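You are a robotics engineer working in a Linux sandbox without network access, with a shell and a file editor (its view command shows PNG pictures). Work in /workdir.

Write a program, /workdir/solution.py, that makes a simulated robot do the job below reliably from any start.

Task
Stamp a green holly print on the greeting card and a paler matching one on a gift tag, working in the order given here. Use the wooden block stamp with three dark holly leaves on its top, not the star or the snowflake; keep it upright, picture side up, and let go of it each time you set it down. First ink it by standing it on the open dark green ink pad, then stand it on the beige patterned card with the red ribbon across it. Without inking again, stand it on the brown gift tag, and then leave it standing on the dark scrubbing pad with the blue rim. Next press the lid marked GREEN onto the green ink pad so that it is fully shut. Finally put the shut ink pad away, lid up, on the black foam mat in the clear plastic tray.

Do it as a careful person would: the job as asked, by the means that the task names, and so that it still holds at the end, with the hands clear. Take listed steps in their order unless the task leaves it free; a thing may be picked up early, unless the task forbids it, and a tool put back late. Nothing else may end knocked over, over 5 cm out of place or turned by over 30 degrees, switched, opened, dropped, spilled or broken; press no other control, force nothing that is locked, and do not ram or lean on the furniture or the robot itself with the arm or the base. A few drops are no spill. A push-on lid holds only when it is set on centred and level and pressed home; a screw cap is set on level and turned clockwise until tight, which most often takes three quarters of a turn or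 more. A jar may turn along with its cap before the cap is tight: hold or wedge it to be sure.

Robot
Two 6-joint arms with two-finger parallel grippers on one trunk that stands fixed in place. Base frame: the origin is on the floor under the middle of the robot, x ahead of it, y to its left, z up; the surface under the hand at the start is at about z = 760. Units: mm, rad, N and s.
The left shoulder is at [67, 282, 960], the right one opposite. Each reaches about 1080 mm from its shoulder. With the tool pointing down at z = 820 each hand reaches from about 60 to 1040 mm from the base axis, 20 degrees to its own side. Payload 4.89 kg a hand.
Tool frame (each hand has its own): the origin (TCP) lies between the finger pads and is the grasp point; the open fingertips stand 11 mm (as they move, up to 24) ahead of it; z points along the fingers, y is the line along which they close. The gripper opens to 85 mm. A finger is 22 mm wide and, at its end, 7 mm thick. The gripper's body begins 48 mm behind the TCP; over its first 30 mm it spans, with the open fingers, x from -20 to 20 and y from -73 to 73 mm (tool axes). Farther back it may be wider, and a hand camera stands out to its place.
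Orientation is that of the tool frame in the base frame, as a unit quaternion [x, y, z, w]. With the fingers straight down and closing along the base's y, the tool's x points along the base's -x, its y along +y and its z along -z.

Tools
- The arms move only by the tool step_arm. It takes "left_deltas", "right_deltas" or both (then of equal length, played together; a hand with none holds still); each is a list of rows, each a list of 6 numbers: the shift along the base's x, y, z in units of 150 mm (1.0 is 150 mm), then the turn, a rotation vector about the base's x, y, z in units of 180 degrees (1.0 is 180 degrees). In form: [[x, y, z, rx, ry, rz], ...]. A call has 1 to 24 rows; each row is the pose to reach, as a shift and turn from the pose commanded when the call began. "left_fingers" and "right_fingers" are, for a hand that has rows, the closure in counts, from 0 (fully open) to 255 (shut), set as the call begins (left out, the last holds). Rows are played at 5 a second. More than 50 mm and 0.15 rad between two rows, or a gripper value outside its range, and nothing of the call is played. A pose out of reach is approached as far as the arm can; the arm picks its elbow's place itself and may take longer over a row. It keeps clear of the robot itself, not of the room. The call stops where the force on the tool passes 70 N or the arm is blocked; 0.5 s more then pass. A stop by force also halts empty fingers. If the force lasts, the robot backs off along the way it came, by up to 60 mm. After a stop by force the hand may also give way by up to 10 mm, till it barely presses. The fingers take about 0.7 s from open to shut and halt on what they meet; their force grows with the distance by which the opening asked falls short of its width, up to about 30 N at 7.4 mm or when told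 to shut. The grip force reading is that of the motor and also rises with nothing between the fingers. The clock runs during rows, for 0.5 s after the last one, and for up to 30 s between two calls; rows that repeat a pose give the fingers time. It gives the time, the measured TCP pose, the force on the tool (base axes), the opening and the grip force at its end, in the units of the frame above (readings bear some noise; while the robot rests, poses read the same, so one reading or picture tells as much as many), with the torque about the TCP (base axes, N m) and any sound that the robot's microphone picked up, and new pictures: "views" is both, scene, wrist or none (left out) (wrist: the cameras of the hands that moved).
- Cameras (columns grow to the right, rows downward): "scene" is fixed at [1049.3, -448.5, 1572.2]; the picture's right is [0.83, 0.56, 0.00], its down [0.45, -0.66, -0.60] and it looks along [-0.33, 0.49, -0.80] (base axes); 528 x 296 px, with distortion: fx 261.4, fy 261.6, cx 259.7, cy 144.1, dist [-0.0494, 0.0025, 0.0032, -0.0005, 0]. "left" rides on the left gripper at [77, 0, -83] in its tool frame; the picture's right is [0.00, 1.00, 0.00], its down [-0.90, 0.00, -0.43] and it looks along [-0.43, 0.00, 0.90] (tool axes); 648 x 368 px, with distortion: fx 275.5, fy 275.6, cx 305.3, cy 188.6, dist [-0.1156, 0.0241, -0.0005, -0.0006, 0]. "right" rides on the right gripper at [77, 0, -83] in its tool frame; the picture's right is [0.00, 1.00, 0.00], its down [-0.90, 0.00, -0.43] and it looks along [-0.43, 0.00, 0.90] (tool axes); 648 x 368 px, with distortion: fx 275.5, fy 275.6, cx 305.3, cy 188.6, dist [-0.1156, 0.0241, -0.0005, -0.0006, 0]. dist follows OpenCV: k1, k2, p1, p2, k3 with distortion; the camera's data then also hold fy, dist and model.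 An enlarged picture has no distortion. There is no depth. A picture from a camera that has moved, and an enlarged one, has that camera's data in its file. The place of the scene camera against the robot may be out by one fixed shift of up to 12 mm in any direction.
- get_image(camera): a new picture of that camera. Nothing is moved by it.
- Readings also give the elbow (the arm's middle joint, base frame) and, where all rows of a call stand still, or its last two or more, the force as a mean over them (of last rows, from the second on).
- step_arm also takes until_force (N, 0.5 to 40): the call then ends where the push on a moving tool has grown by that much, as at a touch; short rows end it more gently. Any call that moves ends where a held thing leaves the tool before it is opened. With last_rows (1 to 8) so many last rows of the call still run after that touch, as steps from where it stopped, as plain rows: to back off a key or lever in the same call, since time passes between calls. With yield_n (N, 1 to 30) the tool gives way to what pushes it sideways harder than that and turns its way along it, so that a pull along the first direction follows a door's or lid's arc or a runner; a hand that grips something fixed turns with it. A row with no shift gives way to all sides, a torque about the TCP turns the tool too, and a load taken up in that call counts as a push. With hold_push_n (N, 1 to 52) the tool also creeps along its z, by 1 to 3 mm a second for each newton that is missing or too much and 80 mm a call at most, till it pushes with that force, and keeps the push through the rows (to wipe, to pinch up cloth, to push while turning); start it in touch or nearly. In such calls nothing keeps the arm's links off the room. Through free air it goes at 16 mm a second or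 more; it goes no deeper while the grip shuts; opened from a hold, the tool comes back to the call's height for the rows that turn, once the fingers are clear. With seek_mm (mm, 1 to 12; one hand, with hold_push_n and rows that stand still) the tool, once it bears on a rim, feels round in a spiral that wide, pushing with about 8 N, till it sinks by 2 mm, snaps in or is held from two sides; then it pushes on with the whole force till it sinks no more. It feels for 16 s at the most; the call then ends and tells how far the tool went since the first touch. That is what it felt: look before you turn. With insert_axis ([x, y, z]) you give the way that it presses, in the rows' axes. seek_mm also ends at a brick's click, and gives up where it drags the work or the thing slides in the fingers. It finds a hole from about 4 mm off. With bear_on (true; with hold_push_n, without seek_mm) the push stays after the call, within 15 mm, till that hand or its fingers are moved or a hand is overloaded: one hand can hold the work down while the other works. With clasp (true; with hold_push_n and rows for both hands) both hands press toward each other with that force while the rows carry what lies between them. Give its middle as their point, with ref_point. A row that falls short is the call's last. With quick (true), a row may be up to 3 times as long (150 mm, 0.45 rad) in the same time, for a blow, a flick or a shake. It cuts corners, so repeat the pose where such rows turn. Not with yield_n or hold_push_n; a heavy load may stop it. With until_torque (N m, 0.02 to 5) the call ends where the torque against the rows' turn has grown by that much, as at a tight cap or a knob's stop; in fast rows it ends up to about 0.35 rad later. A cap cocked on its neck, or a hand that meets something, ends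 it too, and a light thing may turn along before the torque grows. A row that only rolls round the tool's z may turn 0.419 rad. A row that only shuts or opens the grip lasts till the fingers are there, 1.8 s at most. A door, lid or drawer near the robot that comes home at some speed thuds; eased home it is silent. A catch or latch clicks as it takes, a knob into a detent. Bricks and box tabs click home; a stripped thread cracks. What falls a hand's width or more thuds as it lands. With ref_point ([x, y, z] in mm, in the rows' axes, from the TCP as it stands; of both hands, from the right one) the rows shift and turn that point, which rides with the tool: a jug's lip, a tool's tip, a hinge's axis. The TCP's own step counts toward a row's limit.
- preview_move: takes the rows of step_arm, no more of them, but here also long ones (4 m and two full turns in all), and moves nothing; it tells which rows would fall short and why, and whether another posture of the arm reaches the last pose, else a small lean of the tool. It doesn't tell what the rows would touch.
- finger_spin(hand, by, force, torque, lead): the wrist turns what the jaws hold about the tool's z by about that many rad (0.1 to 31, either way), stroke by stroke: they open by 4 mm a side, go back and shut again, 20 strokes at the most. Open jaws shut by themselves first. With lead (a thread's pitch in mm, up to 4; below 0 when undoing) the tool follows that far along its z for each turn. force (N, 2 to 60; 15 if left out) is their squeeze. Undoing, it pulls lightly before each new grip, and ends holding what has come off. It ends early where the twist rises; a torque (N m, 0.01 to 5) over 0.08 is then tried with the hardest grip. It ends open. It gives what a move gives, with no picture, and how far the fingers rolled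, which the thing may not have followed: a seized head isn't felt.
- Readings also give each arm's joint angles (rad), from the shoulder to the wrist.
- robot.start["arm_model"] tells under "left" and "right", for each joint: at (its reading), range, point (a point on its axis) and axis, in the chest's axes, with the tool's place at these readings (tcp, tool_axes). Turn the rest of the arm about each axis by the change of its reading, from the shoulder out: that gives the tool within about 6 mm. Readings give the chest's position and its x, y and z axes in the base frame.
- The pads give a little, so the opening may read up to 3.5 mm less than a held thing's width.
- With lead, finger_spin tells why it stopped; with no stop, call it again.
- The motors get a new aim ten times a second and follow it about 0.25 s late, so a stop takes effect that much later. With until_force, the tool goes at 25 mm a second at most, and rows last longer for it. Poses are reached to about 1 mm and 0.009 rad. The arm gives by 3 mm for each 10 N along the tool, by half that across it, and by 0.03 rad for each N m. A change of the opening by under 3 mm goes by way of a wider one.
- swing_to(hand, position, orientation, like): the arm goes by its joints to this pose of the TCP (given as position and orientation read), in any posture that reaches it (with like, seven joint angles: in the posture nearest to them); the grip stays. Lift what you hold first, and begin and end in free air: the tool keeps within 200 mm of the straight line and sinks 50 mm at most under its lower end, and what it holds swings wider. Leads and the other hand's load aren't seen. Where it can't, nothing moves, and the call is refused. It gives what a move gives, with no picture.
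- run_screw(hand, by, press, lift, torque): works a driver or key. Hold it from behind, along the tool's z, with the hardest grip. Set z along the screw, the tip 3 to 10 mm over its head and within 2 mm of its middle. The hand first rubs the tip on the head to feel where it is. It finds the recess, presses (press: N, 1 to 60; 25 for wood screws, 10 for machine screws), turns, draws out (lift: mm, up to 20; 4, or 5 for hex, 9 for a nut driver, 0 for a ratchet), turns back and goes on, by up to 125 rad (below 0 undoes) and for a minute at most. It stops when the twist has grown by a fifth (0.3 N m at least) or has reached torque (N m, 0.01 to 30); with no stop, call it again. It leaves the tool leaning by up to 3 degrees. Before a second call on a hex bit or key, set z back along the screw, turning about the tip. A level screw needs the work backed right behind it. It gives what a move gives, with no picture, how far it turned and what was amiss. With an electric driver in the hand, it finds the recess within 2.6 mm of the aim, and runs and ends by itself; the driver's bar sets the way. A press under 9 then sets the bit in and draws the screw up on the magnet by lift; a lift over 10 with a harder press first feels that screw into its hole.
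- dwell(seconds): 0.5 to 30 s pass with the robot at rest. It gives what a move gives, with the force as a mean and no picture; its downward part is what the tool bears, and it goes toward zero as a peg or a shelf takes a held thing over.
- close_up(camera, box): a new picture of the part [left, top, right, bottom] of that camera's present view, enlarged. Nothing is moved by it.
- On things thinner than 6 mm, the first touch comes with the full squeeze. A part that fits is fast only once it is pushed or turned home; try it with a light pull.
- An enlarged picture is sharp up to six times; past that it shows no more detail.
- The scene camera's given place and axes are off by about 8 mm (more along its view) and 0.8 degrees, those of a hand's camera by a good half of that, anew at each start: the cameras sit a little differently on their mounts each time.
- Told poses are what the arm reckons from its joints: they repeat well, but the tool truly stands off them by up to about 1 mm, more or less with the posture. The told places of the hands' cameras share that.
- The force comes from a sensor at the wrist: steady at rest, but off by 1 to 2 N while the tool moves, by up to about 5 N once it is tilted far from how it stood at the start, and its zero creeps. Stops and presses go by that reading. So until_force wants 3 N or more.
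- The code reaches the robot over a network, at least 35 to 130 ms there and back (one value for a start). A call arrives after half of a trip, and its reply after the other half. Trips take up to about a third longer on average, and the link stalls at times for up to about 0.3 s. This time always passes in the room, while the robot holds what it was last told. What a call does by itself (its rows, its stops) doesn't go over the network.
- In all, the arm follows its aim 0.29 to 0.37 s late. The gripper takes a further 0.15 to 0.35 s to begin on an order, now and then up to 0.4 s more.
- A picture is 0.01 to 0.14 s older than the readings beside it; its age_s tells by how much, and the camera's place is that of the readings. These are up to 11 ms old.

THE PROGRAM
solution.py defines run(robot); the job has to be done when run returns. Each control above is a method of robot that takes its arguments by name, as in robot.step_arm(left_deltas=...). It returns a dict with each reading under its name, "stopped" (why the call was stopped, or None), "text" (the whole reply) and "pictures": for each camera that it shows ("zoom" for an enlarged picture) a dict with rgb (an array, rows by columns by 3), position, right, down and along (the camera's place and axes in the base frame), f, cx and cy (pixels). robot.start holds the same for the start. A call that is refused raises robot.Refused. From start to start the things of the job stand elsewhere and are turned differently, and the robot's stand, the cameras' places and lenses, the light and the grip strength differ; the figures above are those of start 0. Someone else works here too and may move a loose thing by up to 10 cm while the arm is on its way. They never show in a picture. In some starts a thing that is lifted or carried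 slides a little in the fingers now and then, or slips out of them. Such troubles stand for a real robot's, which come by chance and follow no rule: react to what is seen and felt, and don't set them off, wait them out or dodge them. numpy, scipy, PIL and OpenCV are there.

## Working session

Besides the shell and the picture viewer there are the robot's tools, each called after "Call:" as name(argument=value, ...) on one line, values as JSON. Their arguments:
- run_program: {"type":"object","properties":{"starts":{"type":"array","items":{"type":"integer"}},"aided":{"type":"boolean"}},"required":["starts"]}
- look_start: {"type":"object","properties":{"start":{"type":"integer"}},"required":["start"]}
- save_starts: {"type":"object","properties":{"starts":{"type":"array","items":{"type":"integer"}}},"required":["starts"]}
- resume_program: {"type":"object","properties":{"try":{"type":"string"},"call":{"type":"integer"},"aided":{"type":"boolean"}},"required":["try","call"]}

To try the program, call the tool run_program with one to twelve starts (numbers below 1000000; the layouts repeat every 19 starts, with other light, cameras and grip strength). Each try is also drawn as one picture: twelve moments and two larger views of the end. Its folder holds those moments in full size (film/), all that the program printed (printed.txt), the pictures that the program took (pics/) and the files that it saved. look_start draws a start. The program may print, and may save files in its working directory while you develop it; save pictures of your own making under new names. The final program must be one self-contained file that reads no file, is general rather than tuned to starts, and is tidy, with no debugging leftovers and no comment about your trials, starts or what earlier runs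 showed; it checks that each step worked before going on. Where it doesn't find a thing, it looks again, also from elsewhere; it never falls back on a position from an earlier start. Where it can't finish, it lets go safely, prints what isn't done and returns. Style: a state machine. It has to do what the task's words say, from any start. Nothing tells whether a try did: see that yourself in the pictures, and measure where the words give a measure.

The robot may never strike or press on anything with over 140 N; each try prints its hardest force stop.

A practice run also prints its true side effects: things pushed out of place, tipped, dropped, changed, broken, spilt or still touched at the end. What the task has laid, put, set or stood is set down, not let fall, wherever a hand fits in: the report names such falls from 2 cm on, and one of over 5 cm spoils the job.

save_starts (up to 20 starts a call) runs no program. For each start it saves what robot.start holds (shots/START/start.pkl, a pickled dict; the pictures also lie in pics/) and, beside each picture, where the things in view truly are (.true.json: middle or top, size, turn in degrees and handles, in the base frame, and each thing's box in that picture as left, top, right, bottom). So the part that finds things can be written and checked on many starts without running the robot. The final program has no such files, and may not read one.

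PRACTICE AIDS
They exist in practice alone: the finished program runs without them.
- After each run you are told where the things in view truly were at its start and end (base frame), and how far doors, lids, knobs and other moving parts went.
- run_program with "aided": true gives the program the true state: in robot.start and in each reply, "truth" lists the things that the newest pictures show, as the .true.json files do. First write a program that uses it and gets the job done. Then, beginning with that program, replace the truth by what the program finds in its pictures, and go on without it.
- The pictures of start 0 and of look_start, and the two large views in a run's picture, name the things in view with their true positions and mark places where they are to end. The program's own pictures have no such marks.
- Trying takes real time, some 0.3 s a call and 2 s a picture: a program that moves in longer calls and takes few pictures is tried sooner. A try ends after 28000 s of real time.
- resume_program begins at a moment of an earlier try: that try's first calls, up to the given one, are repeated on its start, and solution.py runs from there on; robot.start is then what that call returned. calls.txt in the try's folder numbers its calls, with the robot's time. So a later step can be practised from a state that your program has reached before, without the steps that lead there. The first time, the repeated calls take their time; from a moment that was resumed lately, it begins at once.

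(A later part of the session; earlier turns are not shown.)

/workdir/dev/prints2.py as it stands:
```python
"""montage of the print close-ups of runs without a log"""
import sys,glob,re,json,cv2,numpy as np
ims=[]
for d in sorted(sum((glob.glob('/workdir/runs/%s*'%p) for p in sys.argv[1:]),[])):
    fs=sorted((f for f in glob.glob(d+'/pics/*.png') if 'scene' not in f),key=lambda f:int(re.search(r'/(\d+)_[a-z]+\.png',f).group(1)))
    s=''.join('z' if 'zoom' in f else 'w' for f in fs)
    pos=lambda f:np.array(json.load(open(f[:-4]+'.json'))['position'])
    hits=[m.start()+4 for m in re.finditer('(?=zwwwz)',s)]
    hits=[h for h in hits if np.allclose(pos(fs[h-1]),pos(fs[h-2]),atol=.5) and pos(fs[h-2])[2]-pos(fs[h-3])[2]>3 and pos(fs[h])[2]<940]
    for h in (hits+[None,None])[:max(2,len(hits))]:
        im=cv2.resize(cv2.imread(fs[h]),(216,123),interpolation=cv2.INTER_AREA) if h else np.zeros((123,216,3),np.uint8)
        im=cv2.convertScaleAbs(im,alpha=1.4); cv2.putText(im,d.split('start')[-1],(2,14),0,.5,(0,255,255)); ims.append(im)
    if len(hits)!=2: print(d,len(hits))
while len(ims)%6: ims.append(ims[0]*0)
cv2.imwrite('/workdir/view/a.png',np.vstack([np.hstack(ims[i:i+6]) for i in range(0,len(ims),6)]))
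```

View /workdir/view/a.png

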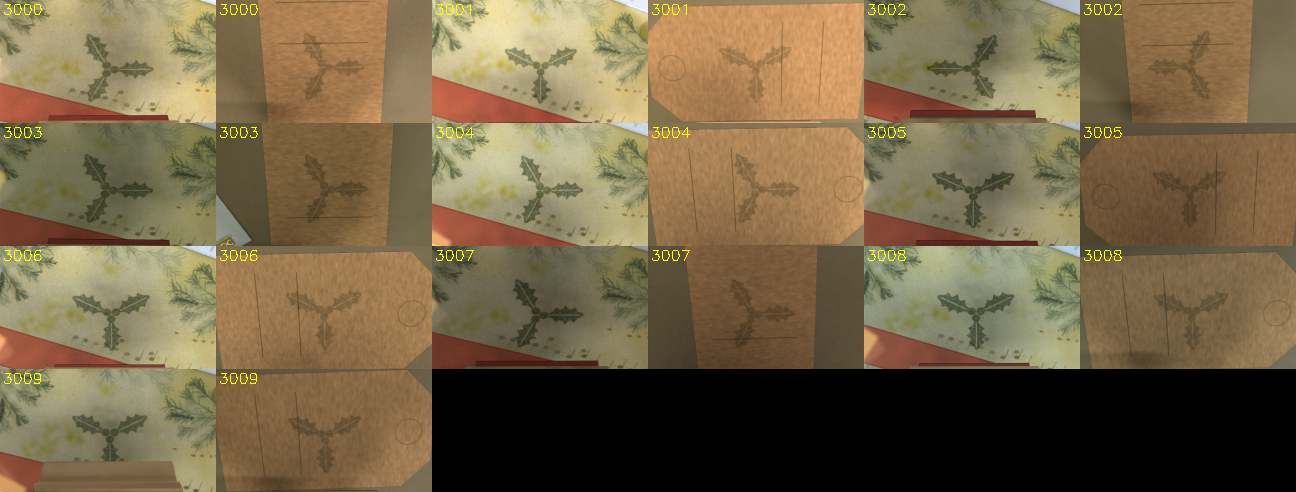

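Call:
run_program(starts=[3010,3011,3012,3013,3014,3015,3016,3017,3018], aided=false)

```text
start 3010: the program ran to its end; ended at 360 s after 336 calls; force stops 0; side effects: none; picture: runs/065_start3010/film.png
truly, at the start (base frame, mm): holly stamp middle [562.0, 208.0, 772.0], turned 21.0 degrees; green ink pad middle [840.0, 185.0, 768.0], turned -97.0 degrees; acetate card front middle [845.0, -81.0, 761.0], turned -137.0 degrees; kraft gift tag middle [670.0, 30.0, 760.0], turned 0.0 degrees; stamp scrubbing pad middle [530.0, 20.0, 767.0], turned -55.0 degrees; black foam stamping mat middle [805.0, -285.0, 770.0], turned -103.0 degrees; stamping platform lid middle [680.0, 390.0, 780.0], turned to -0.2 degrees (shut 0.0, open 115.0); greeting cling stamp middle [675.0, 390.0, 775.0], turned -90.0 degrees; stamping platform middle [680.0, 390.0, 772.0], turned -90.0 degrees; embossing machine crank middle [725.0, 556.0, 906.0], turned to 0.0 degrees (shut 0.0, open 360.0); felt ink blender middle [532.0, 350.0, 793.0], turned -90.0 degrees; square stamp block middle [640.0, 165.0, 766.0], turned -99.0 degrees; green ink pad lid middle [750.0, 160.0, 766.0], turned -90.0 degrees; eraser middle [530.0, 440.0, 766.0], turned -70.0 degrees; gold ink pad lid middle [910.0, 315.0, 773.0], turned -93.0 degrees; cream gift tag middle [535.0, -140.0, 760.0], turned 7.0 degrees
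truly, at the end (base frame, mm): holly stamp middle [530.0, 20.0, 787.0], turned 35.0 degrees; green ink pad middle [804.0, -285.0, 784.0], turned -13.0 degrees; acetate card front middle [844.0, -82.0, 761.0], turned -137.0 degrees; kraft gift tag middle [670.0, 30.0, 760.0], turned 0.0 degrees; stamp scrubbing pad middle [530.0, 20.0, 767.0], turned -55.0 degrees; black foam stamping mat middle [805.0, -284.0, 770.0], turned -103.0 degrees; green ink pad lid middle [804.0, -285.0, 789.0], turned -13.0 degrees; clear plastic tray middle [820.0, -287.0, 775.0], turned -104.0 degrees; red pearl sticker middle [716.0, -183.0, 762.0], turned -90.0 degrees; red pearl sticker middle [718.0, -173.0, 762.0], turned -90.0 degrees; red pearl sticker middle [721.0, -162.0, 762.0], turned -90.0 degrees; red pearl sticker middle [722.0, -152.0, 762.0], turned -90.0 degrees; red pearl sticker middle [724.0, -141.0, 762.0], turned -90.0 degrees; pearl sticker sheet middle [699.0, -158.0, 760.0], turned -100.0 degrees; seal press lever middle [852.0, -505.0, 830.0], turned to 24.0 degrees (shut 24.0, open 0.0); red pearl sticker middle [726.0, -130.0, 762.0], turned -90.0 degrees
truly, parts that move: stamping platform lid turns from 0 (shut) to 115 (open) degrees: -0.2 at the start, -0.2 to -0.2 on the way, -0.2 at the end; embossing machine crank turns from 0 (shut) to 360 (open) degrees: 0 at the start, 0 to 0 on the way, 0 at the end; stamp cleaner pump slides from 0 (shut) to 6 (open) mm: -0 at the start, -0 to -0 on the way, -0 at the end; seal press lever turns from 24 (shut) to 0 (open) degrees: 24 at the start, 24 to 24 on the way, 24 at the end

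start 3011: the program ran to its end; ended at 369 s after 359 calls; force stops 0; side effects: none; picture: runs/065_start3011/film.png
truly, at the start (base frame, mm): holly stamp middle [755.0, 46.0, 772.0], turned 28.0 degrees; green ink pad middle [915.0, 160.0, 768.0], turned 161.0 degrees; acetate card front middle [895.0, -82.0, 761.0], turned -137.0 degrees; kraft gift tag middle [658.0, -166.0, 760.0], turned -10.0 degrees; stamp scrubbing pad middle [644.0, 28.0, 767.0], turned 90.0 degrees; black foam stamping mat middle [855.0, -285.0, 770.0], turned -103.0 degrees; square stamp block middle [690.0, 165.0, 766.0], turned -99.0 degrees; felt ink blender middle [582.0, 350.0, 793.0], turned -90.0 degrees; star stamp middle [450.0, 250.0, 772.0], turned -90.0 degrees; green ink pad lid middle [800.0, 160.0, 766.0], turned -90.0 degrees; stamping platform lid middle [730.0, 390.0, 780.0], turned to -0.2 degrees (shut 0.0, open 115.0); greeting cling stamp middle [725.0, 390.0, 775.0], turned -90.0 degrees; stamping platform middle [730.0, 390.0, 772.0], turned -90.0 degrees; cream gift tag middle [585.0, -140.0, 760.0], turned 7.0 degrees; snowflake stamp middle [450.0, 350.0, 772.0], turned -90.0 degrees; eraser middle [580.0, 440.0, 766.0], turned -70.0 degrees
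truly, at the end (base frame, mm): holly stamp middle [644.0, 28.0, 787.0], turned -1.0 degrees; green ink pad middle [854.0, -285.0, 784.0], turned 166.0 degrees; acetate card front middle [895.0, -81.0, 761.0], turned -137.0 degrees; kraft gift tag middle [658.0, -167.0, 760.0], turned -10.0 degrees; stamp scrubbing pad middle [644.0, 28.0, 767.0], turned 90.0 degrees; black foam stamping mat middle [855.0, -285.0, 770.0], turned -103.0 degrees; green ink pad lid middle [854.0, -285.0, 789.0], turned -13.0 degrees; clear plastic tray middle [870.0, -288.0, 775.0], turned -104.0 degrees; red pearl sticker middle [767.0, -183.0, 762.0], turned -90.0 degrees; red pearl sticker middle [769.0, -172.0, 762.0], turned -90.0 degrees; red pearl sticker middle [771.0, -162.0, 762.0], turned -90.0 degrees; red pearl sticker middle [773.0, -151.0, 762.0], turned -90.0 degrees; red pearl sticker middle [774.0, -140.0, 762.0], turned -90.0 degrees; pearl sticker sheet middle [750.0, -158.0, 760.0], turned -100.0 degrees; seal press lever middle [902.0, -505.0, 830.0], turned to 24.0 degrees (shut 24.0, open 0.0); red pearl sticker middle [776.0, -130.0, 762.0], turned -90.0 degrees
truly, parts that move: stamping platform lid turns from 0 (shut) to 115 (open) degrees: -0.2 at the start, -0.2 to -0.2 on the way, -0.2 at the end; stamp cleaner pump slides from 0 (shut) to 6 (open) mm: -0 at the start, -0 to -0 on the way, -0 at the end; embossing machine crank turns from 0 (shut) to 360 (open) degrees: 0 at the start, 0 to 0 on the way, 0 at the end; seal press lever turns from 24 (shut) to 0 (open) degrees: 24 at the start, 24 to 24 on the way, 24 at the end

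start 3012: the program ran to its end; ended at 336 s after 346 calls; force stops 0; side effects: none; picture: runs/065_start3012/film.png
truly, at the start (base frame, mm): holly stamp middle [615.0, 263.0, 772.0], turned 57.0 degrees; green ink pad middle [900.0, 156.0, 768.0], turned -111.0 degrees; acetate card front middle [895.0, -82.0, 761.0], turned -137.0 degrees; kraft gift tag middle [670.0, 65.0, 760.0], turned 178.0 degrees; stamp scrubbing pad middle [560.0, 71.0, 767.0], turned 61.0 degrees; black foam stamping mat middle [855.0, -285.0, 770.0], turned -103.0 degrees; stamping platform lid middle [730.0, 390.0, 780.0], turned to -0.2 degrees (shut 0.0, open 115.0); greeting cling stamp middle [725.0, 390.0, 775.0], turned -90.0 degrees; felt ink blender middle [582.0, 350.0, 793.0], turned -90.0 degrees; embossing machine crank middle [775.0, 556.0, 906.0], turned to 0.0 degrees (shut 0.0, open 360.0); stamping platform middle [730.0, 390.0, 772.0], turned -90.0 degrees; eraser middle [580.0, 440.0, 766.0], turned -70.0 degrees; scalloped stamp block middle [430.0, -150.0, 772.0], turned -90.0 degrees; cream gift tag middle [585.0, -140.0, 760.0], turned 7.0 degrees; square stamp block middle [690.0, 165.0, 766.0], turned -99.0 degrees; snowflake stamp middle [450.0, 350.0, 772.0], turned -90.0 degrees
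truly, at the end (base frame, mm): holly stamp middle [559.0, 71.0, 787.0], turned -30.0 degrees; green ink pad middle [854.0, -285.0, 784.0], turned 166.0 degrees; acetate card front middle [894.0, -82.0, 761.0], turned -137.0 degrees; kraft gift tag middle [670.0, 64.0, 760.0], turned 179.0 degrees; stamp scrubbing pad middle [560.0, 71.0, 767.0], turned 61.0 degrees; black foam stamping mat middle [855.0, -285.0, 770.0], turned -103.0 degrees; green ink pad lid middle [854.0, -285.0, 789.0], turned -14.0 degrees; clear plastic tray middle [870.0, -288.0, 775.0], turned -104.0 degrees; red pearl sticker middle [766.0, -183.0, 762.0], turned -90.0 degrees; red pearl sticker middle [768.0, -173.0, 762.0], turned -90.0 degrees; red pearl sticker middle [771.0, -162.0, 762.0], turned -90.0 degrees; red pearl sticker middle [772.0, -152.0, 762.0], turned -90.0 degrees; red pearl sticker middle [774.0, -141.0, 762.0], turned -90.0 degrees; pearl sticker sheet middle [749.0, -158.0, 760.0], turned -100.0 degrees; seal press lever middle [902.0, -505.0, 830.0], turned to 24.0 degrees (shut 24.0, open 0.0); red pearl sticker middle [776.0, -130.0, 762.0], turned -90.0 degrees
truly, parts that move: stamping platform lid turns from 0 (shut) to 115 (open) degrees: -0.2 at the start, -0.2 to -0.2 on the way, -0.2 at the end; embossing machine crank turns from 0 (shut) to 360 (open) degrees: 0 at the start, 0 to 0 on the way, 0 at the end; stamp cleaner pump slides from 0 (shut) to 6 (open) mm: -0 at the start, -0 to -0 on the way, -0 at the end; seal press lever turns from 24 (shut) to 0 (open) degrees: 24 at the start, 24 to 24 on the way, 24 at the end

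start 3013: the program ran to its end; ended at 340 s after 337 calls; force stops 0; side effects: none; picture: runs/065_start3013/film.png
truly, at the start (base frame, mm): holly stamp middle [511.0, 170.0, 772.0], turned 163.0 degrees; green ink pad middle [863.0, 157.0, 768.0], turned -132.0 degrees; acetate card front middle [845.0, -82.0, 761.0], turned -137.0 degrees; kraft gift tag middle [674.0, 8.0, 760.0], turned -145.0 degrees; stamp scrubbing pad middle [539.0, 41.0, 767.0], turned 178.0 degrees; black foam stamping mat middle [805.0, -285.0, 770.0], turned -103.0 degrees; white card blank middle [553.0, -385.0, 760.0], turned 1.0 degrees; cream gift tag middle [535.0, -140.0, 760.0], turned 7.0 degrees; felt ink blender middle [532.0, 350.0, 793.0], turned -90.0 degrees; pearl sticker sheet middle [699.0, -158.0, 760.0], turned -100.0 degrees; stamping platform lid middle [680.0, 390.0, 780.0], turned to -0.2 degrees (shut 0.0, open 115.0); greeting cling stamp middle [675.0, 390.0, 775.0], turned -90.0 degrees; square stamp block middle [640.0, 165.0, 766.0], turned -99.0 degrees; stamping platform middle [680.0, 390.0, 772.0], turned -90.0 degrees; gem sticker sheet middle [685.0, -88.0, 760.0], turned -72.0 degrees; gold border sticker middle [703.0, -84.0, 761.0], turned -72.0 degrees
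truly, at the end (base frame, mm): holly stamp middle [539.0, 42.0, 787.0], turned -93.0 degrees; green ink pad middle [805.0, -284.0, 784.0], turned 167.0 degrees; acetate card front middle [845.0, -81.0, 761.0], turned -137.0 degrees; kraft gift tag middle [675.0, 9.0, 760.0], turned -144.0 degrees; stamp scrubbing pad middle [539.0, 41.0, 767.0], turned 178.0 degrees; black foam stamping mat middle [805.0, -285.0, 770.0], turned -103.0 degrees; green ink pad lid middle [805.0, -284.0, 789.0], turned -13.0 degrees; clear plastic tray middle [820.0, -288.0, 775.0], turned -104.0 degrees; red pearl sticker middle [717.0, -183.0, 762.0], turned -90.0 degrees; red pearl sticker middle [718.0, -172.0, 762.0], turned -90.0 degrees; red pearl sticker middle [721.0, -162.0, 762.0], turned -90.0 degrees; red pearl sticker middle [723.0, -151.0, 762.0], turned -90.0 degrees; red pearl sticker middle [724.0, -140.0, 762.0], turned -90.0 degrees; pearl sticker sheet middle [700.0, -158.0, 760.0], turned -100.0 degrees; seal press lever middle [852.0, -505.0, 830.0], turned to 24.0 degrees (shut 24.0, open 0.0); red pearl sticker middle [726.0, -130.0, 762.0], turned -90.0 degrees
truly, parts that move: stamping platform lid turns from 0 (shut) to 115 (open) degrees: -0.2 at the start, -0.2 to -0.2 on the way, -0.2 at the end; stamp cleaner pump slides from 0 (shut) to 6 (open) mm: -0 at the start, -0 to -0 on the way, -0 at the end; embossing machine crank turns from 0 (shut) to 360 (open) degrees: 0 at the start, 0 to 0 on the way, 0 at the end; seal press lever turns from 24 (shut) to 0 (open) degrees: 24 at the start, 24 to 24 on the way, 24 at the end

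start 3014: the program ran to its end; ended at 364 s after 357 calls; force stops 0; side effects: none; picture: runs/065_start3014/film.png
truly, at the start (base frame, mm): holly stamp middle [732.0, 248.0, 772.0], turned -100.0 degrees; green ink pad middle [870.0, 170.0, 768.0], turned -90.0 degrees; acetate card front middle [845.0, -82.0, 761.0], turned -137.0 degrees; kraft gift tag middle [670.0, 30.0, 760.0], turned 0.0 degrees; stamp scrubbing pad middle [583.0, -6.0, 767.0], turned -96.0 degrees; black foam stamping mat middle [805.0, -285.0, 770.0], turned -103.0 degrees; pearl sticker sheet middle [699.0, -158.0, 760.0], turned -100.0 degrees; gem sticker sheet middle [685.0, -88.0, 760.0], turned -72.0 degrees; cream gift tag middle [535.0, -140.0, 760.0], turned 7.0 degrees; gold border sticker middle [703.0, -84.0, 761.0], turned -72.0 degrees; felt ink blender middle [532.0, 350.0, 793.0], turned -90.0 degrees; square stamp block middle [640.0, 165.0, 766.0], turned -99.0 degrees; clear plastic tray middle [820.0, -288.0, 775.0], turned -104.0 degrees; star stamp middle [400.0, 250.0, 772.0], turned -90.0 degrees; white card blank middle [553.0, -385.0, 760.0], turned 1.0 degrees; scrap card sheet middle [846.0, -46.0, 760.0], turned -92.0 degrees
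truly, at the end (base frame, mm): holly stamp middle [536.0, 75.0, 787.0], turned -8.0 degrees; green ink pad middle [805.0, -285.0, 784.0], turned 167.0 degrees; acetate card front middle [845.0, -81.0, 761.0], turned -137.0 degrees; kraft gift tag middle [670.0, 31.0, 760.0], turned 0.0 degrees; stamp scrubbing pad middle [535.0, 75.0, 767.0], turned -97.0 degrees; black foam stamping mat middle [805.0, -285.0, 770.0], turned -103.0 degrees; green ink pad lid middle [805.0, -285.0, 789.0], turned 167.0 degrees; clear plastic tray middle [820.0, -288.0, 775.0], turned -104.0 degrees; red pearl sticker middle [717.0, -183.0, 762.0], turned -90.0 degrees; red pearl sticker middle [718.0, -172.0, 762.0], turned -90.0 degrees; red pearl sticker middle [721.0, -162.0, 762.0], turned -90.0 degrees; red pearl sticker middle [723.0, -151.0, 762.0], turned -90.0 degrees; red pearl sticker middle [724.0, -140.0, 762.0], turned -90.0 degrees; pearl sticker sheet middle [700.0, -158.0, 760.0], turned -100.0 degrees; seal press lever middle [852.0, -505.0, 830.0], turned to 24.0 degrees (shut 24.0, open 0.0); red pearl sticker middle [726.0, -130.0, 762.0], turned -90.0 degrees
truly, parts that move: stamp cleaner pump slides from 0 (shut) to 6 (open) mm: -0 at the start, -0 to -0 on the way, -0 at the end; stamping platform lid turns from 0 (shut) to 115 (open) degrees: -0.2 at the start, -0.2 to -0.2 on the way, -0.2 at the end; embossing machine crank turns from 0 (shut) to 360 (open) degrees: 0 at the start, 0 to 0 on the way, 0 at the end; seal press lever turns from 24 (shut) to 0 (open) degrees: 24 at the start, 24 to 24 on the way, 24 at the end

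start 3015: the program ran to its end; ended at 337 s after 344 calls; force stops 0; side effects: none; picture: runs/065_start3015/film.png
truly, at the start (base frame, mm): holly stamp middle [622.0, 194.0, 772.0], turned -78.0 degrees; green ink pad middle [895.0, 137.0, 768.0], turned -121.0 degrees; acetate card front middle [845.0, -131.0, 761.0], turned -137.0 degrees; kraft gift tag middle [529.0, -80.0, 760.0], turned 93.0 degrees; stamp scrubbing pad middle [524.0, 80.0, 767.0], turned -76.0 degrees; black foam stamping mat middle [805.0, -335.0, 770.0], turned -103.0 degrees; square stamp block middle [640.0, 115.0, 766.0], turned -99.0 degrees; felt ink blender middle [532.0, 300.0, 793.0], turned -90.0 degrees; star stamp middle [400.0, 200.0, 772.0], turned -90.0 degrees; stamping platform lid middle [680.0, 340.0, 780.0], turned to -0.2 degrees (shut 0.0, open 115.0); greeting cling stamp middle [675.0, 340.0, 775.0], turned -90.0 degrees; green ink pad lid middle [750.0, 110.0, 766.0], turned -90.0 degrees; stamping platform middle [680.0, 340.0, 772.0], turned -90.0 degrees; cream gift tag middle [535.0, -190.0, 760.0], turned 7.0 degrees; scalloped stamp block middle [380.0, -200.0, 772.0], turned -90.0 degrees; snowflake stamp middle [400.0, 300.0, 772.0], turned -90.0 degrees
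truly, at the end (base frame, mm): holly stamp middle [524.0, 80.0, 787.0], turned -77.0 degrees; green ink pad middle [805.0, -335.0, 784.0], turned 167.0 degrees; acetate card front middle [845.0, -132.0, 761.0], turned -137.0 degrees; kraft gift tag middle [530.0, -80.0, 760.0], turned 93.0 degrees; stamp scrubbing pad middle [524.0, 80.0, 767.0], turned -76.0 degrees; black foam stamping mat middle [805.0, -335.0, 770.0], turned -103.0 degrees; green ink pad lid middle [805.0, -335.0, 789.0], turned -13.0 degrees; clear plastic tray middle [820.0, -337.0, 775.0], turned -104.0 degrees; red pearl sticker middle [718.0, -222.0, 762.0], turned -90.0 degrees; red pearl sticker middle [721.0, -212.0, 762.0], turned -90.0 degrees; red pearl sticker middle [722.0, -201.0, 762.0], turned -90.0 degrees; red pearl sticker middle [724.0, -190.0, 762.0], turned -90.0 degrees; pearl sticker sheet middle [699.0, -208.0, 760.0], turned -100.0 degrees; seal press lever middle [852.0, -555.0, 830.0], turned to 24.0 degrees (shut 24.0, open 0.0); red pearl sticker middle [726.0, -180.0, 762.0], turned -90.0 degrees; silver gem sticker middle [705.0, -163.0, 761.0], turned -90.0 degrees
truly, parts that move: stamping platform lid turns from 0 (shut) to 115 (open) degrees: -0.2 at the start, -0.2 to -0.2 on the way, -0.2 at the end; embossing machine crank turns from 0 (shut) to 360 (open) degrees: 0 at the start, 0 to 0 on the way, 0 at the end; seal press lever turns from 24 (shut) to 0 (open) degrees: 24 at the start, 24 to 24 on the way, 24 at the end

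start 3016: the program ran to its end; ended at 355 s after 344 calls; force stops 0; side effects: none; picture: runs/065_start3016/film.png
truly, at the start (base frame, mm): holly stamp middle [553.0, 220.0, 772.0], turned -52.0 degrees; green ink pad middle [897.0, 143.0, 768.0], turned 160.0 degrees; acetate card front middle [845.0, -132.0, 761.0], turned -137.0 degrees; kraft gift tag middle [558.0, 93.0, 760.0], turned 5.0 degrees; stamp scrubbing pad middle [583.0, -38.0, 767.0], turned -99.0 degrees; black foam stamping mat middle [805.0, -335.0, 770.0], turned -103.0 degrees; pearl sticker sheet middle [699.0, -208.0, 760.0], turned -100.0 degrees; clear plastic tray middle [820.0, -338.0, 775.0], turned -104.0 degrees; silver gem sticker middle [692.0, -167.0, 761.0], turned 10.0 degrees; silver gem sticker middle [705.0, -163.0, 761.0], turned -90.0 degrees; silver gem sticker middle [688.0, -154.0, 761.0], turned 30.0 degrees; silver gem sticker middle [698.0, -149.0, 761.0], turned -50.0 degrees; stamping platform lid middle [680.0, 340.0, 780.0], turned to -0.2 degrees (shut 0.0, open 115.0); silver gem sticker middle [684.0, -140.0, 761.0], turned 50.0 degrees; embossing machine crank middle [725.0, 506.0, 906.0], turned to 0.0 degrees (shut 0.0, open 360.0); gold border sticker middle [703.0, -134.0, 761.0], turned -72.0 degrees
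truly, at the end (base frame, mm): holly stamp middle [582.0, -39.0, 787.0], turned -100.0 degrees; green ink pad middle [804.0, -334.0, 784.0], turned 167.0 degrees; acetate card front middle [845.0, -132.0, 761.0], turned -137.0 degrees; kraft gift tag middle [559.0, 93.0, 760.0], turned 5.0 degrees; stamp scrubbing pad middle [583.0, -38.0, 767.0], turned -99.0 degrees; black foam stamping mat middle [805.0, -335.0, 770.0], turned -103.0 degrees; green ink pad lid middle [804.0, -334.0, 789.0], turned -13.0 degrees; clear plastic tray middle [820.0, -338.0, 775.0], turned -104.0 degrees; red pearl sticker middle [716.0, -233.0, 762.0], turned -90.0 degrees; red pearl sticker middle [718.0, -222.0, 762.0], turned -90.0 degrees; red pearl sticker middle [721.0, -212.0, 762.0], turned -90.0 degrees; red pearl sticker middle [722.0, -201.0, 762.0], turned -90.0 degrees; red pearl sticker middle [724.0, -191.0, 762.0], turned -90.0 degrees; pearl sticker sheet middle [699.0, -208.0, 760.0], turned -100.0 degrees; seal press lever middle [852.0, -555.0, 830.0], turned to 24.0 degrees (shut 24.0, open 0.0); red pearl sticker middle [726.0, -180.0, 762.0], turned -90.0 degrees
truly, parts that move: stamping platform lid turns from 0 (shut) to 115 (open) degrees: -0.2 at the start, -0.2 to -0.2 on the way, -0.2 at the end; embossing machine crank turns from 0 (shut) to 360 (open) degrees: 0 at the start, 0 to 0 on the way, 0 at the end; seal press lever turns from 24 (shut) to 0 (open) degrees: 24 at the start, 24 to 24 on the way, 24 at the end

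start 3017: the program ran to its end; ended at 327 s after 332 calls; force stops 0; side effects: none; picture: runs/065_start3017/film.png
truly, at the start (base frame, mm): holly stamp middle [519.0, 220.0, 772.0], turned -112.0 degrees; green ink pad middle [879.0, 214.0, 768.0], turned 0.0 degrees; acetate card front middle [845.0, -82.0, 761.0], turned -137.0 degrees; kraft gift tag middle [608.0, -99.0, 760.0], turned -26.0 degrees; stamp scrubbing pad middle [559.0, 61.0, 767.0], turned 179.0 degrees; black foam stamping mat middle [805.0, -285.0, 770.0], turned -103.0 degrees; square stamp block middle [640.0, 165.0, 766.0], turned -99.0 degrees; stamping platform lid middle [680.0, 390.0, 780.0], turned to -0.2 degrees (shut 0.0, open 115.0); greeting cling stamp middle [675.0, 390.0, 775.0], turned -90.0 degrees; felt ink blender middle [532.0, 350.0, 793.0], turned -90.0 degrees; green ink pad lid middle [750.0, 160.0, 766.0], turned -90.0 degrees; stamping platform middle [680.0, 390.0, 772.0], turned -90.0 degrees; pearl sticker sheet middle [699.0, -158.0, 760.0], turned -100.0 degrees; white card blank middle [553.0, -385.0, 760.0], turned 1.0 degrees; clear plastic tray middle [820.0, -288.0, 775.0], turned -104.0 degrees; embossing machine crank middle [725.0, 556.0, 906.0], turned to 0.0 degrees (shut 0.0, open 360.0)
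truly, at the end (base frame, mm): holly stamp middle [558.0, 61.0, 787.0], turned -1.0 degrees; green ink pad middle [806.0, -285.0, 784.0], turned -13.0 degrees; acetate card front middle [845.0, -81.0, 761.0], turned -137.0 degrees; kraft gift tag middle [608.0, -98.0, 760.0], turned -26.0 degrees; stamp scrubbing pad middle [559.0, 61.0, 767.0], turned 179.0 degrees; black foam stamping mat middle [805.0, -285.0, 770.0], turned -103.0 degrees; green ink pad lid middle [806.0, -285.0, 789.0], turned -13.0 degrees; clear plastic tray middle [820.0, -288.0, 775.0], turned -104.0 degrees; red pearl sticker middle [717.0, -183.0, 762.0], turned -90.0 degrees; red pearl sticker middle [718.0, -172.0, 762.0], turned -90.0 degrees; red pearl sticker middle [721.0, -162.0, 762.0], turned -90.0 degrees; red pearl sticker middle [722.0, -151.0, 762.0], turned -90.0 degrees; red pearl sticker middle [724.0, -140.0, 762.0], turned -90.0 degrees; pearl sticker sheet middle [699.0, -158.0, 760.0], turned -100.0 degrees; seal press lever middle [852.0, -505.0, 830.0], turned to 24.0 degrees (shut 24.0, open 0.0); red pearl sticker middle [726.0, -130.0, 762.0], turned -90.0 degrees
truly, parts that move: stamping platform lid turns from 0 (shut) to 115 (open) degrees: -0.2 at the start, -0.2 to -0.2 on the way, -0.2 at the end; embossing machine crank turns from 0 (shut) to 360 (open) degrees: 0 at the start, 0 to 0 on the way, 0 at the end; stamp cleaner pump slides from 0 (shut) to 6 (open) mm: -0 at the start, -0 to -0 on the way, -0 at the end; seal press lever turns from 24 (shut) to 0 (open) degrees: 24 at the start, 24 to 24 on the way, 24 at the end

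start 3018: the program ran to its end; ended at 345 s after 349 calls; force stops 0; side effects: none; picture: runs/065_start3018/film.png
truly, at the start (base frame, mm): holly stamp middle [693.0, 244.0, 772.0], turned 142.0 degrees; green ink pad middle [931.0, 194.0, 768.0], turned 71.0 degrees; acetate card front middle [895.0, -82.0, 761.0], turned -137.0 degrees; kraft gift tag middle [708.0, 12.0, 760.0], turned -104.0 degrees; stamp scrubbing pad middle [561.0, 4.0, 767.0], turned 29.0 degrees; black foam stamping mat middle [855.0, -285.0, 770.0], turned -103.0 degrees; embossing machine crank middle [775.0, 556.0, 906.0], turned to 0.0 degrees (shut 0.0, open 360.0); stamping platform lid middle [730.0, 390.0, 780.0], turned to -0.2 degrees (shut 0.0, open 115.0); greeting cling stamp middle [725.0, 390.0, 775.0], turned -90.0 degrees; stamping platform middle [730.0, 390.0, 772.0], turned -90.0 degrees; felt ink blender middle [582.0, 350.0, 793.0], turned -90.0 degrees; cream gift tag middle [585.0, -140.0, 760.0], turned 7.0 degrees; eraser middle [580.0, 440.0, 766.0], turned -70.0 degrees; pearl sticker sheet middle [749.0, -158.0, 760.0], turned -100.0 degrees; gem sticker sheet middle [735.0, -88.0, 760.0], turned -72.0 degrees; scalloped stamp block middle [430.0, -150.0, 772.0], turned -90.0 degrees
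truly, at the end (base frame, mm): holly stamp middle [560.0, 5.0, 787.0], turned 29.0 degrees; green ink pad middle [855.0, -285.0, 784.0], turned -13.0 degrees; acetate card front middle [895.0, -82.0, 761.0], turned -137.0 degrees; kraft gift tag middle [708.0, 11.0, 760.0], turned -104.0 degrees; stamp scrubbing pad middle [561.0, 4.0, 767.0], turned 29.0 degrees; black foam stamping mat middle [855.0, -285.0, 770.0], turned -103.0 degrees; green ink pad lid middle [855.0, -285.0, 789.0], turned -13.0 degrees; clear plastic tray middle [870.0, -288.0, 775.0], turned -104.0 degrees; red pearl sticker middle [766.0, -183.0, 762.0], turned -90.0 degrees; red pearl sticker middle [768.0, -173.0, 762.0], turned -90.0 degrees; red pearl sticker middle [771.0, -162.0, 762.0], turned -90.0 degrees; red pearl sticker middle [772.0, -152.0, 762.0], turned -90.0 degrees; red pearl sticker middle [774.0, -141.0, 762.0], turned -90.0 degrees; pearl sticker sheet middle [749.0, -158.0, 760.0], turned -100.0 degrees; seal press lever middle [902.0, -505.0, 830.0], turned to 24.0 degrees (shut 24.0, open 0.0); red pearl sticker middle [776.0, -130.0, 762.0], turned -90.0 degrees
truly, parts that move: embossing machine crank turns from 0 (shut) to 360 (open) degrees: 0 at the start, 0 to 0 on the way, 0 at the end; stamping platform lid turns from 0 (shut) to 115 (open) degrees: -0.2 at the start, -0.2 to -0.2 on the way, -0.2 at the end; stamp cleaner pump slides from 0 (shut) to 6 (open) mm: -0 at the start, -0 to -0 on the way, -0 at the end; seal press lever turns from 24 (shut) to 0 (open) degrees: 24 at the start, 24 to 24 on the way, 24 at the end
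```

```bash
cd /workdir && python3 dev/prints2.py 065; md5sum solution.py
```

```text
47221a9a88df7add09238ae7037e5430  solution.py
```

View /workdir/view/a.png

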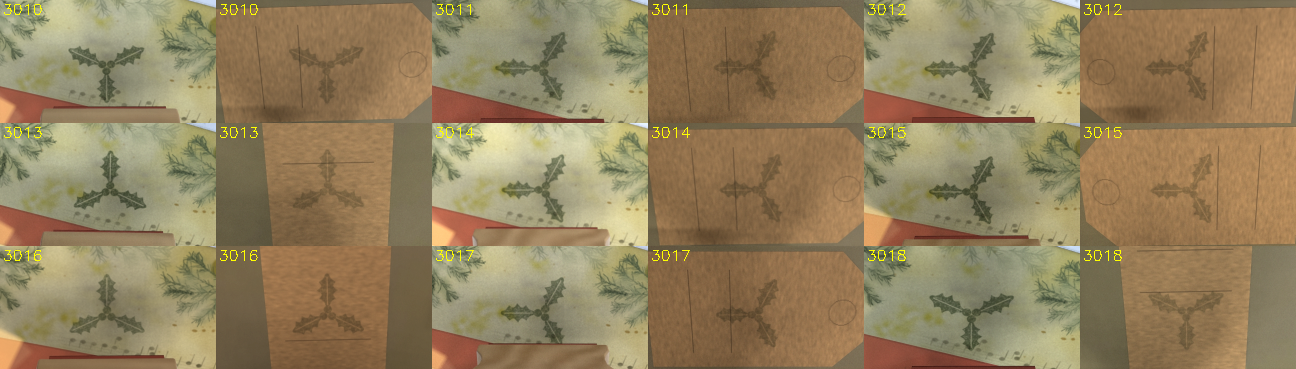

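```bash
cd /workdir && md5sum solution.py && wc -l solution.py && python3 -m py_compile solution.py && echo compiled; ls runs | tail -22; ls runs/*start3014; cat runs/*start3014/printed.txt; grep -n "open(\|pickle\|truth\|imwrite\|np.save\|np.load" solution.py
```

```text
47221a9a88df7add09238ae7037e5430  solution.py
1337 solution.py
compiled
061_start117
062_start117
063_start0
064_start3000
064_start3001
064_start3002
064_start3003
064_start3004
064_start3005
064_start3006
064_start3007
064_start3008
064_start3009
065_start3010
065_start3011
065_start3012
065_start3013
065_start3014
065_start3015
065_start3016
065_start3017
065_start3018
calls.txt
film
film.png
pics
printed.txt
solution.py
1303:    def reopen(self):
```

View /workdir/runs/065_start3014/film.png

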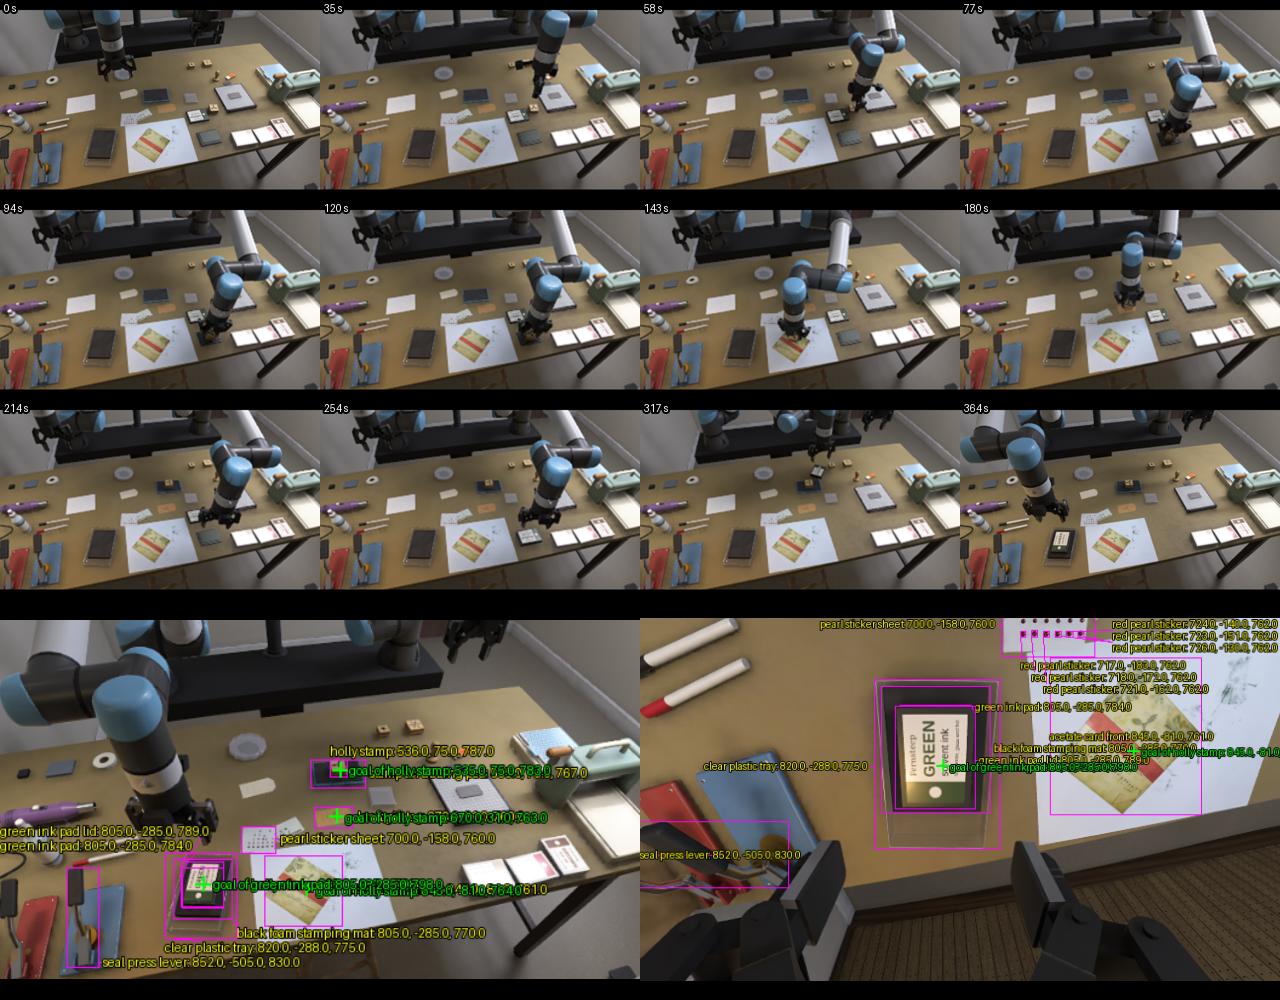

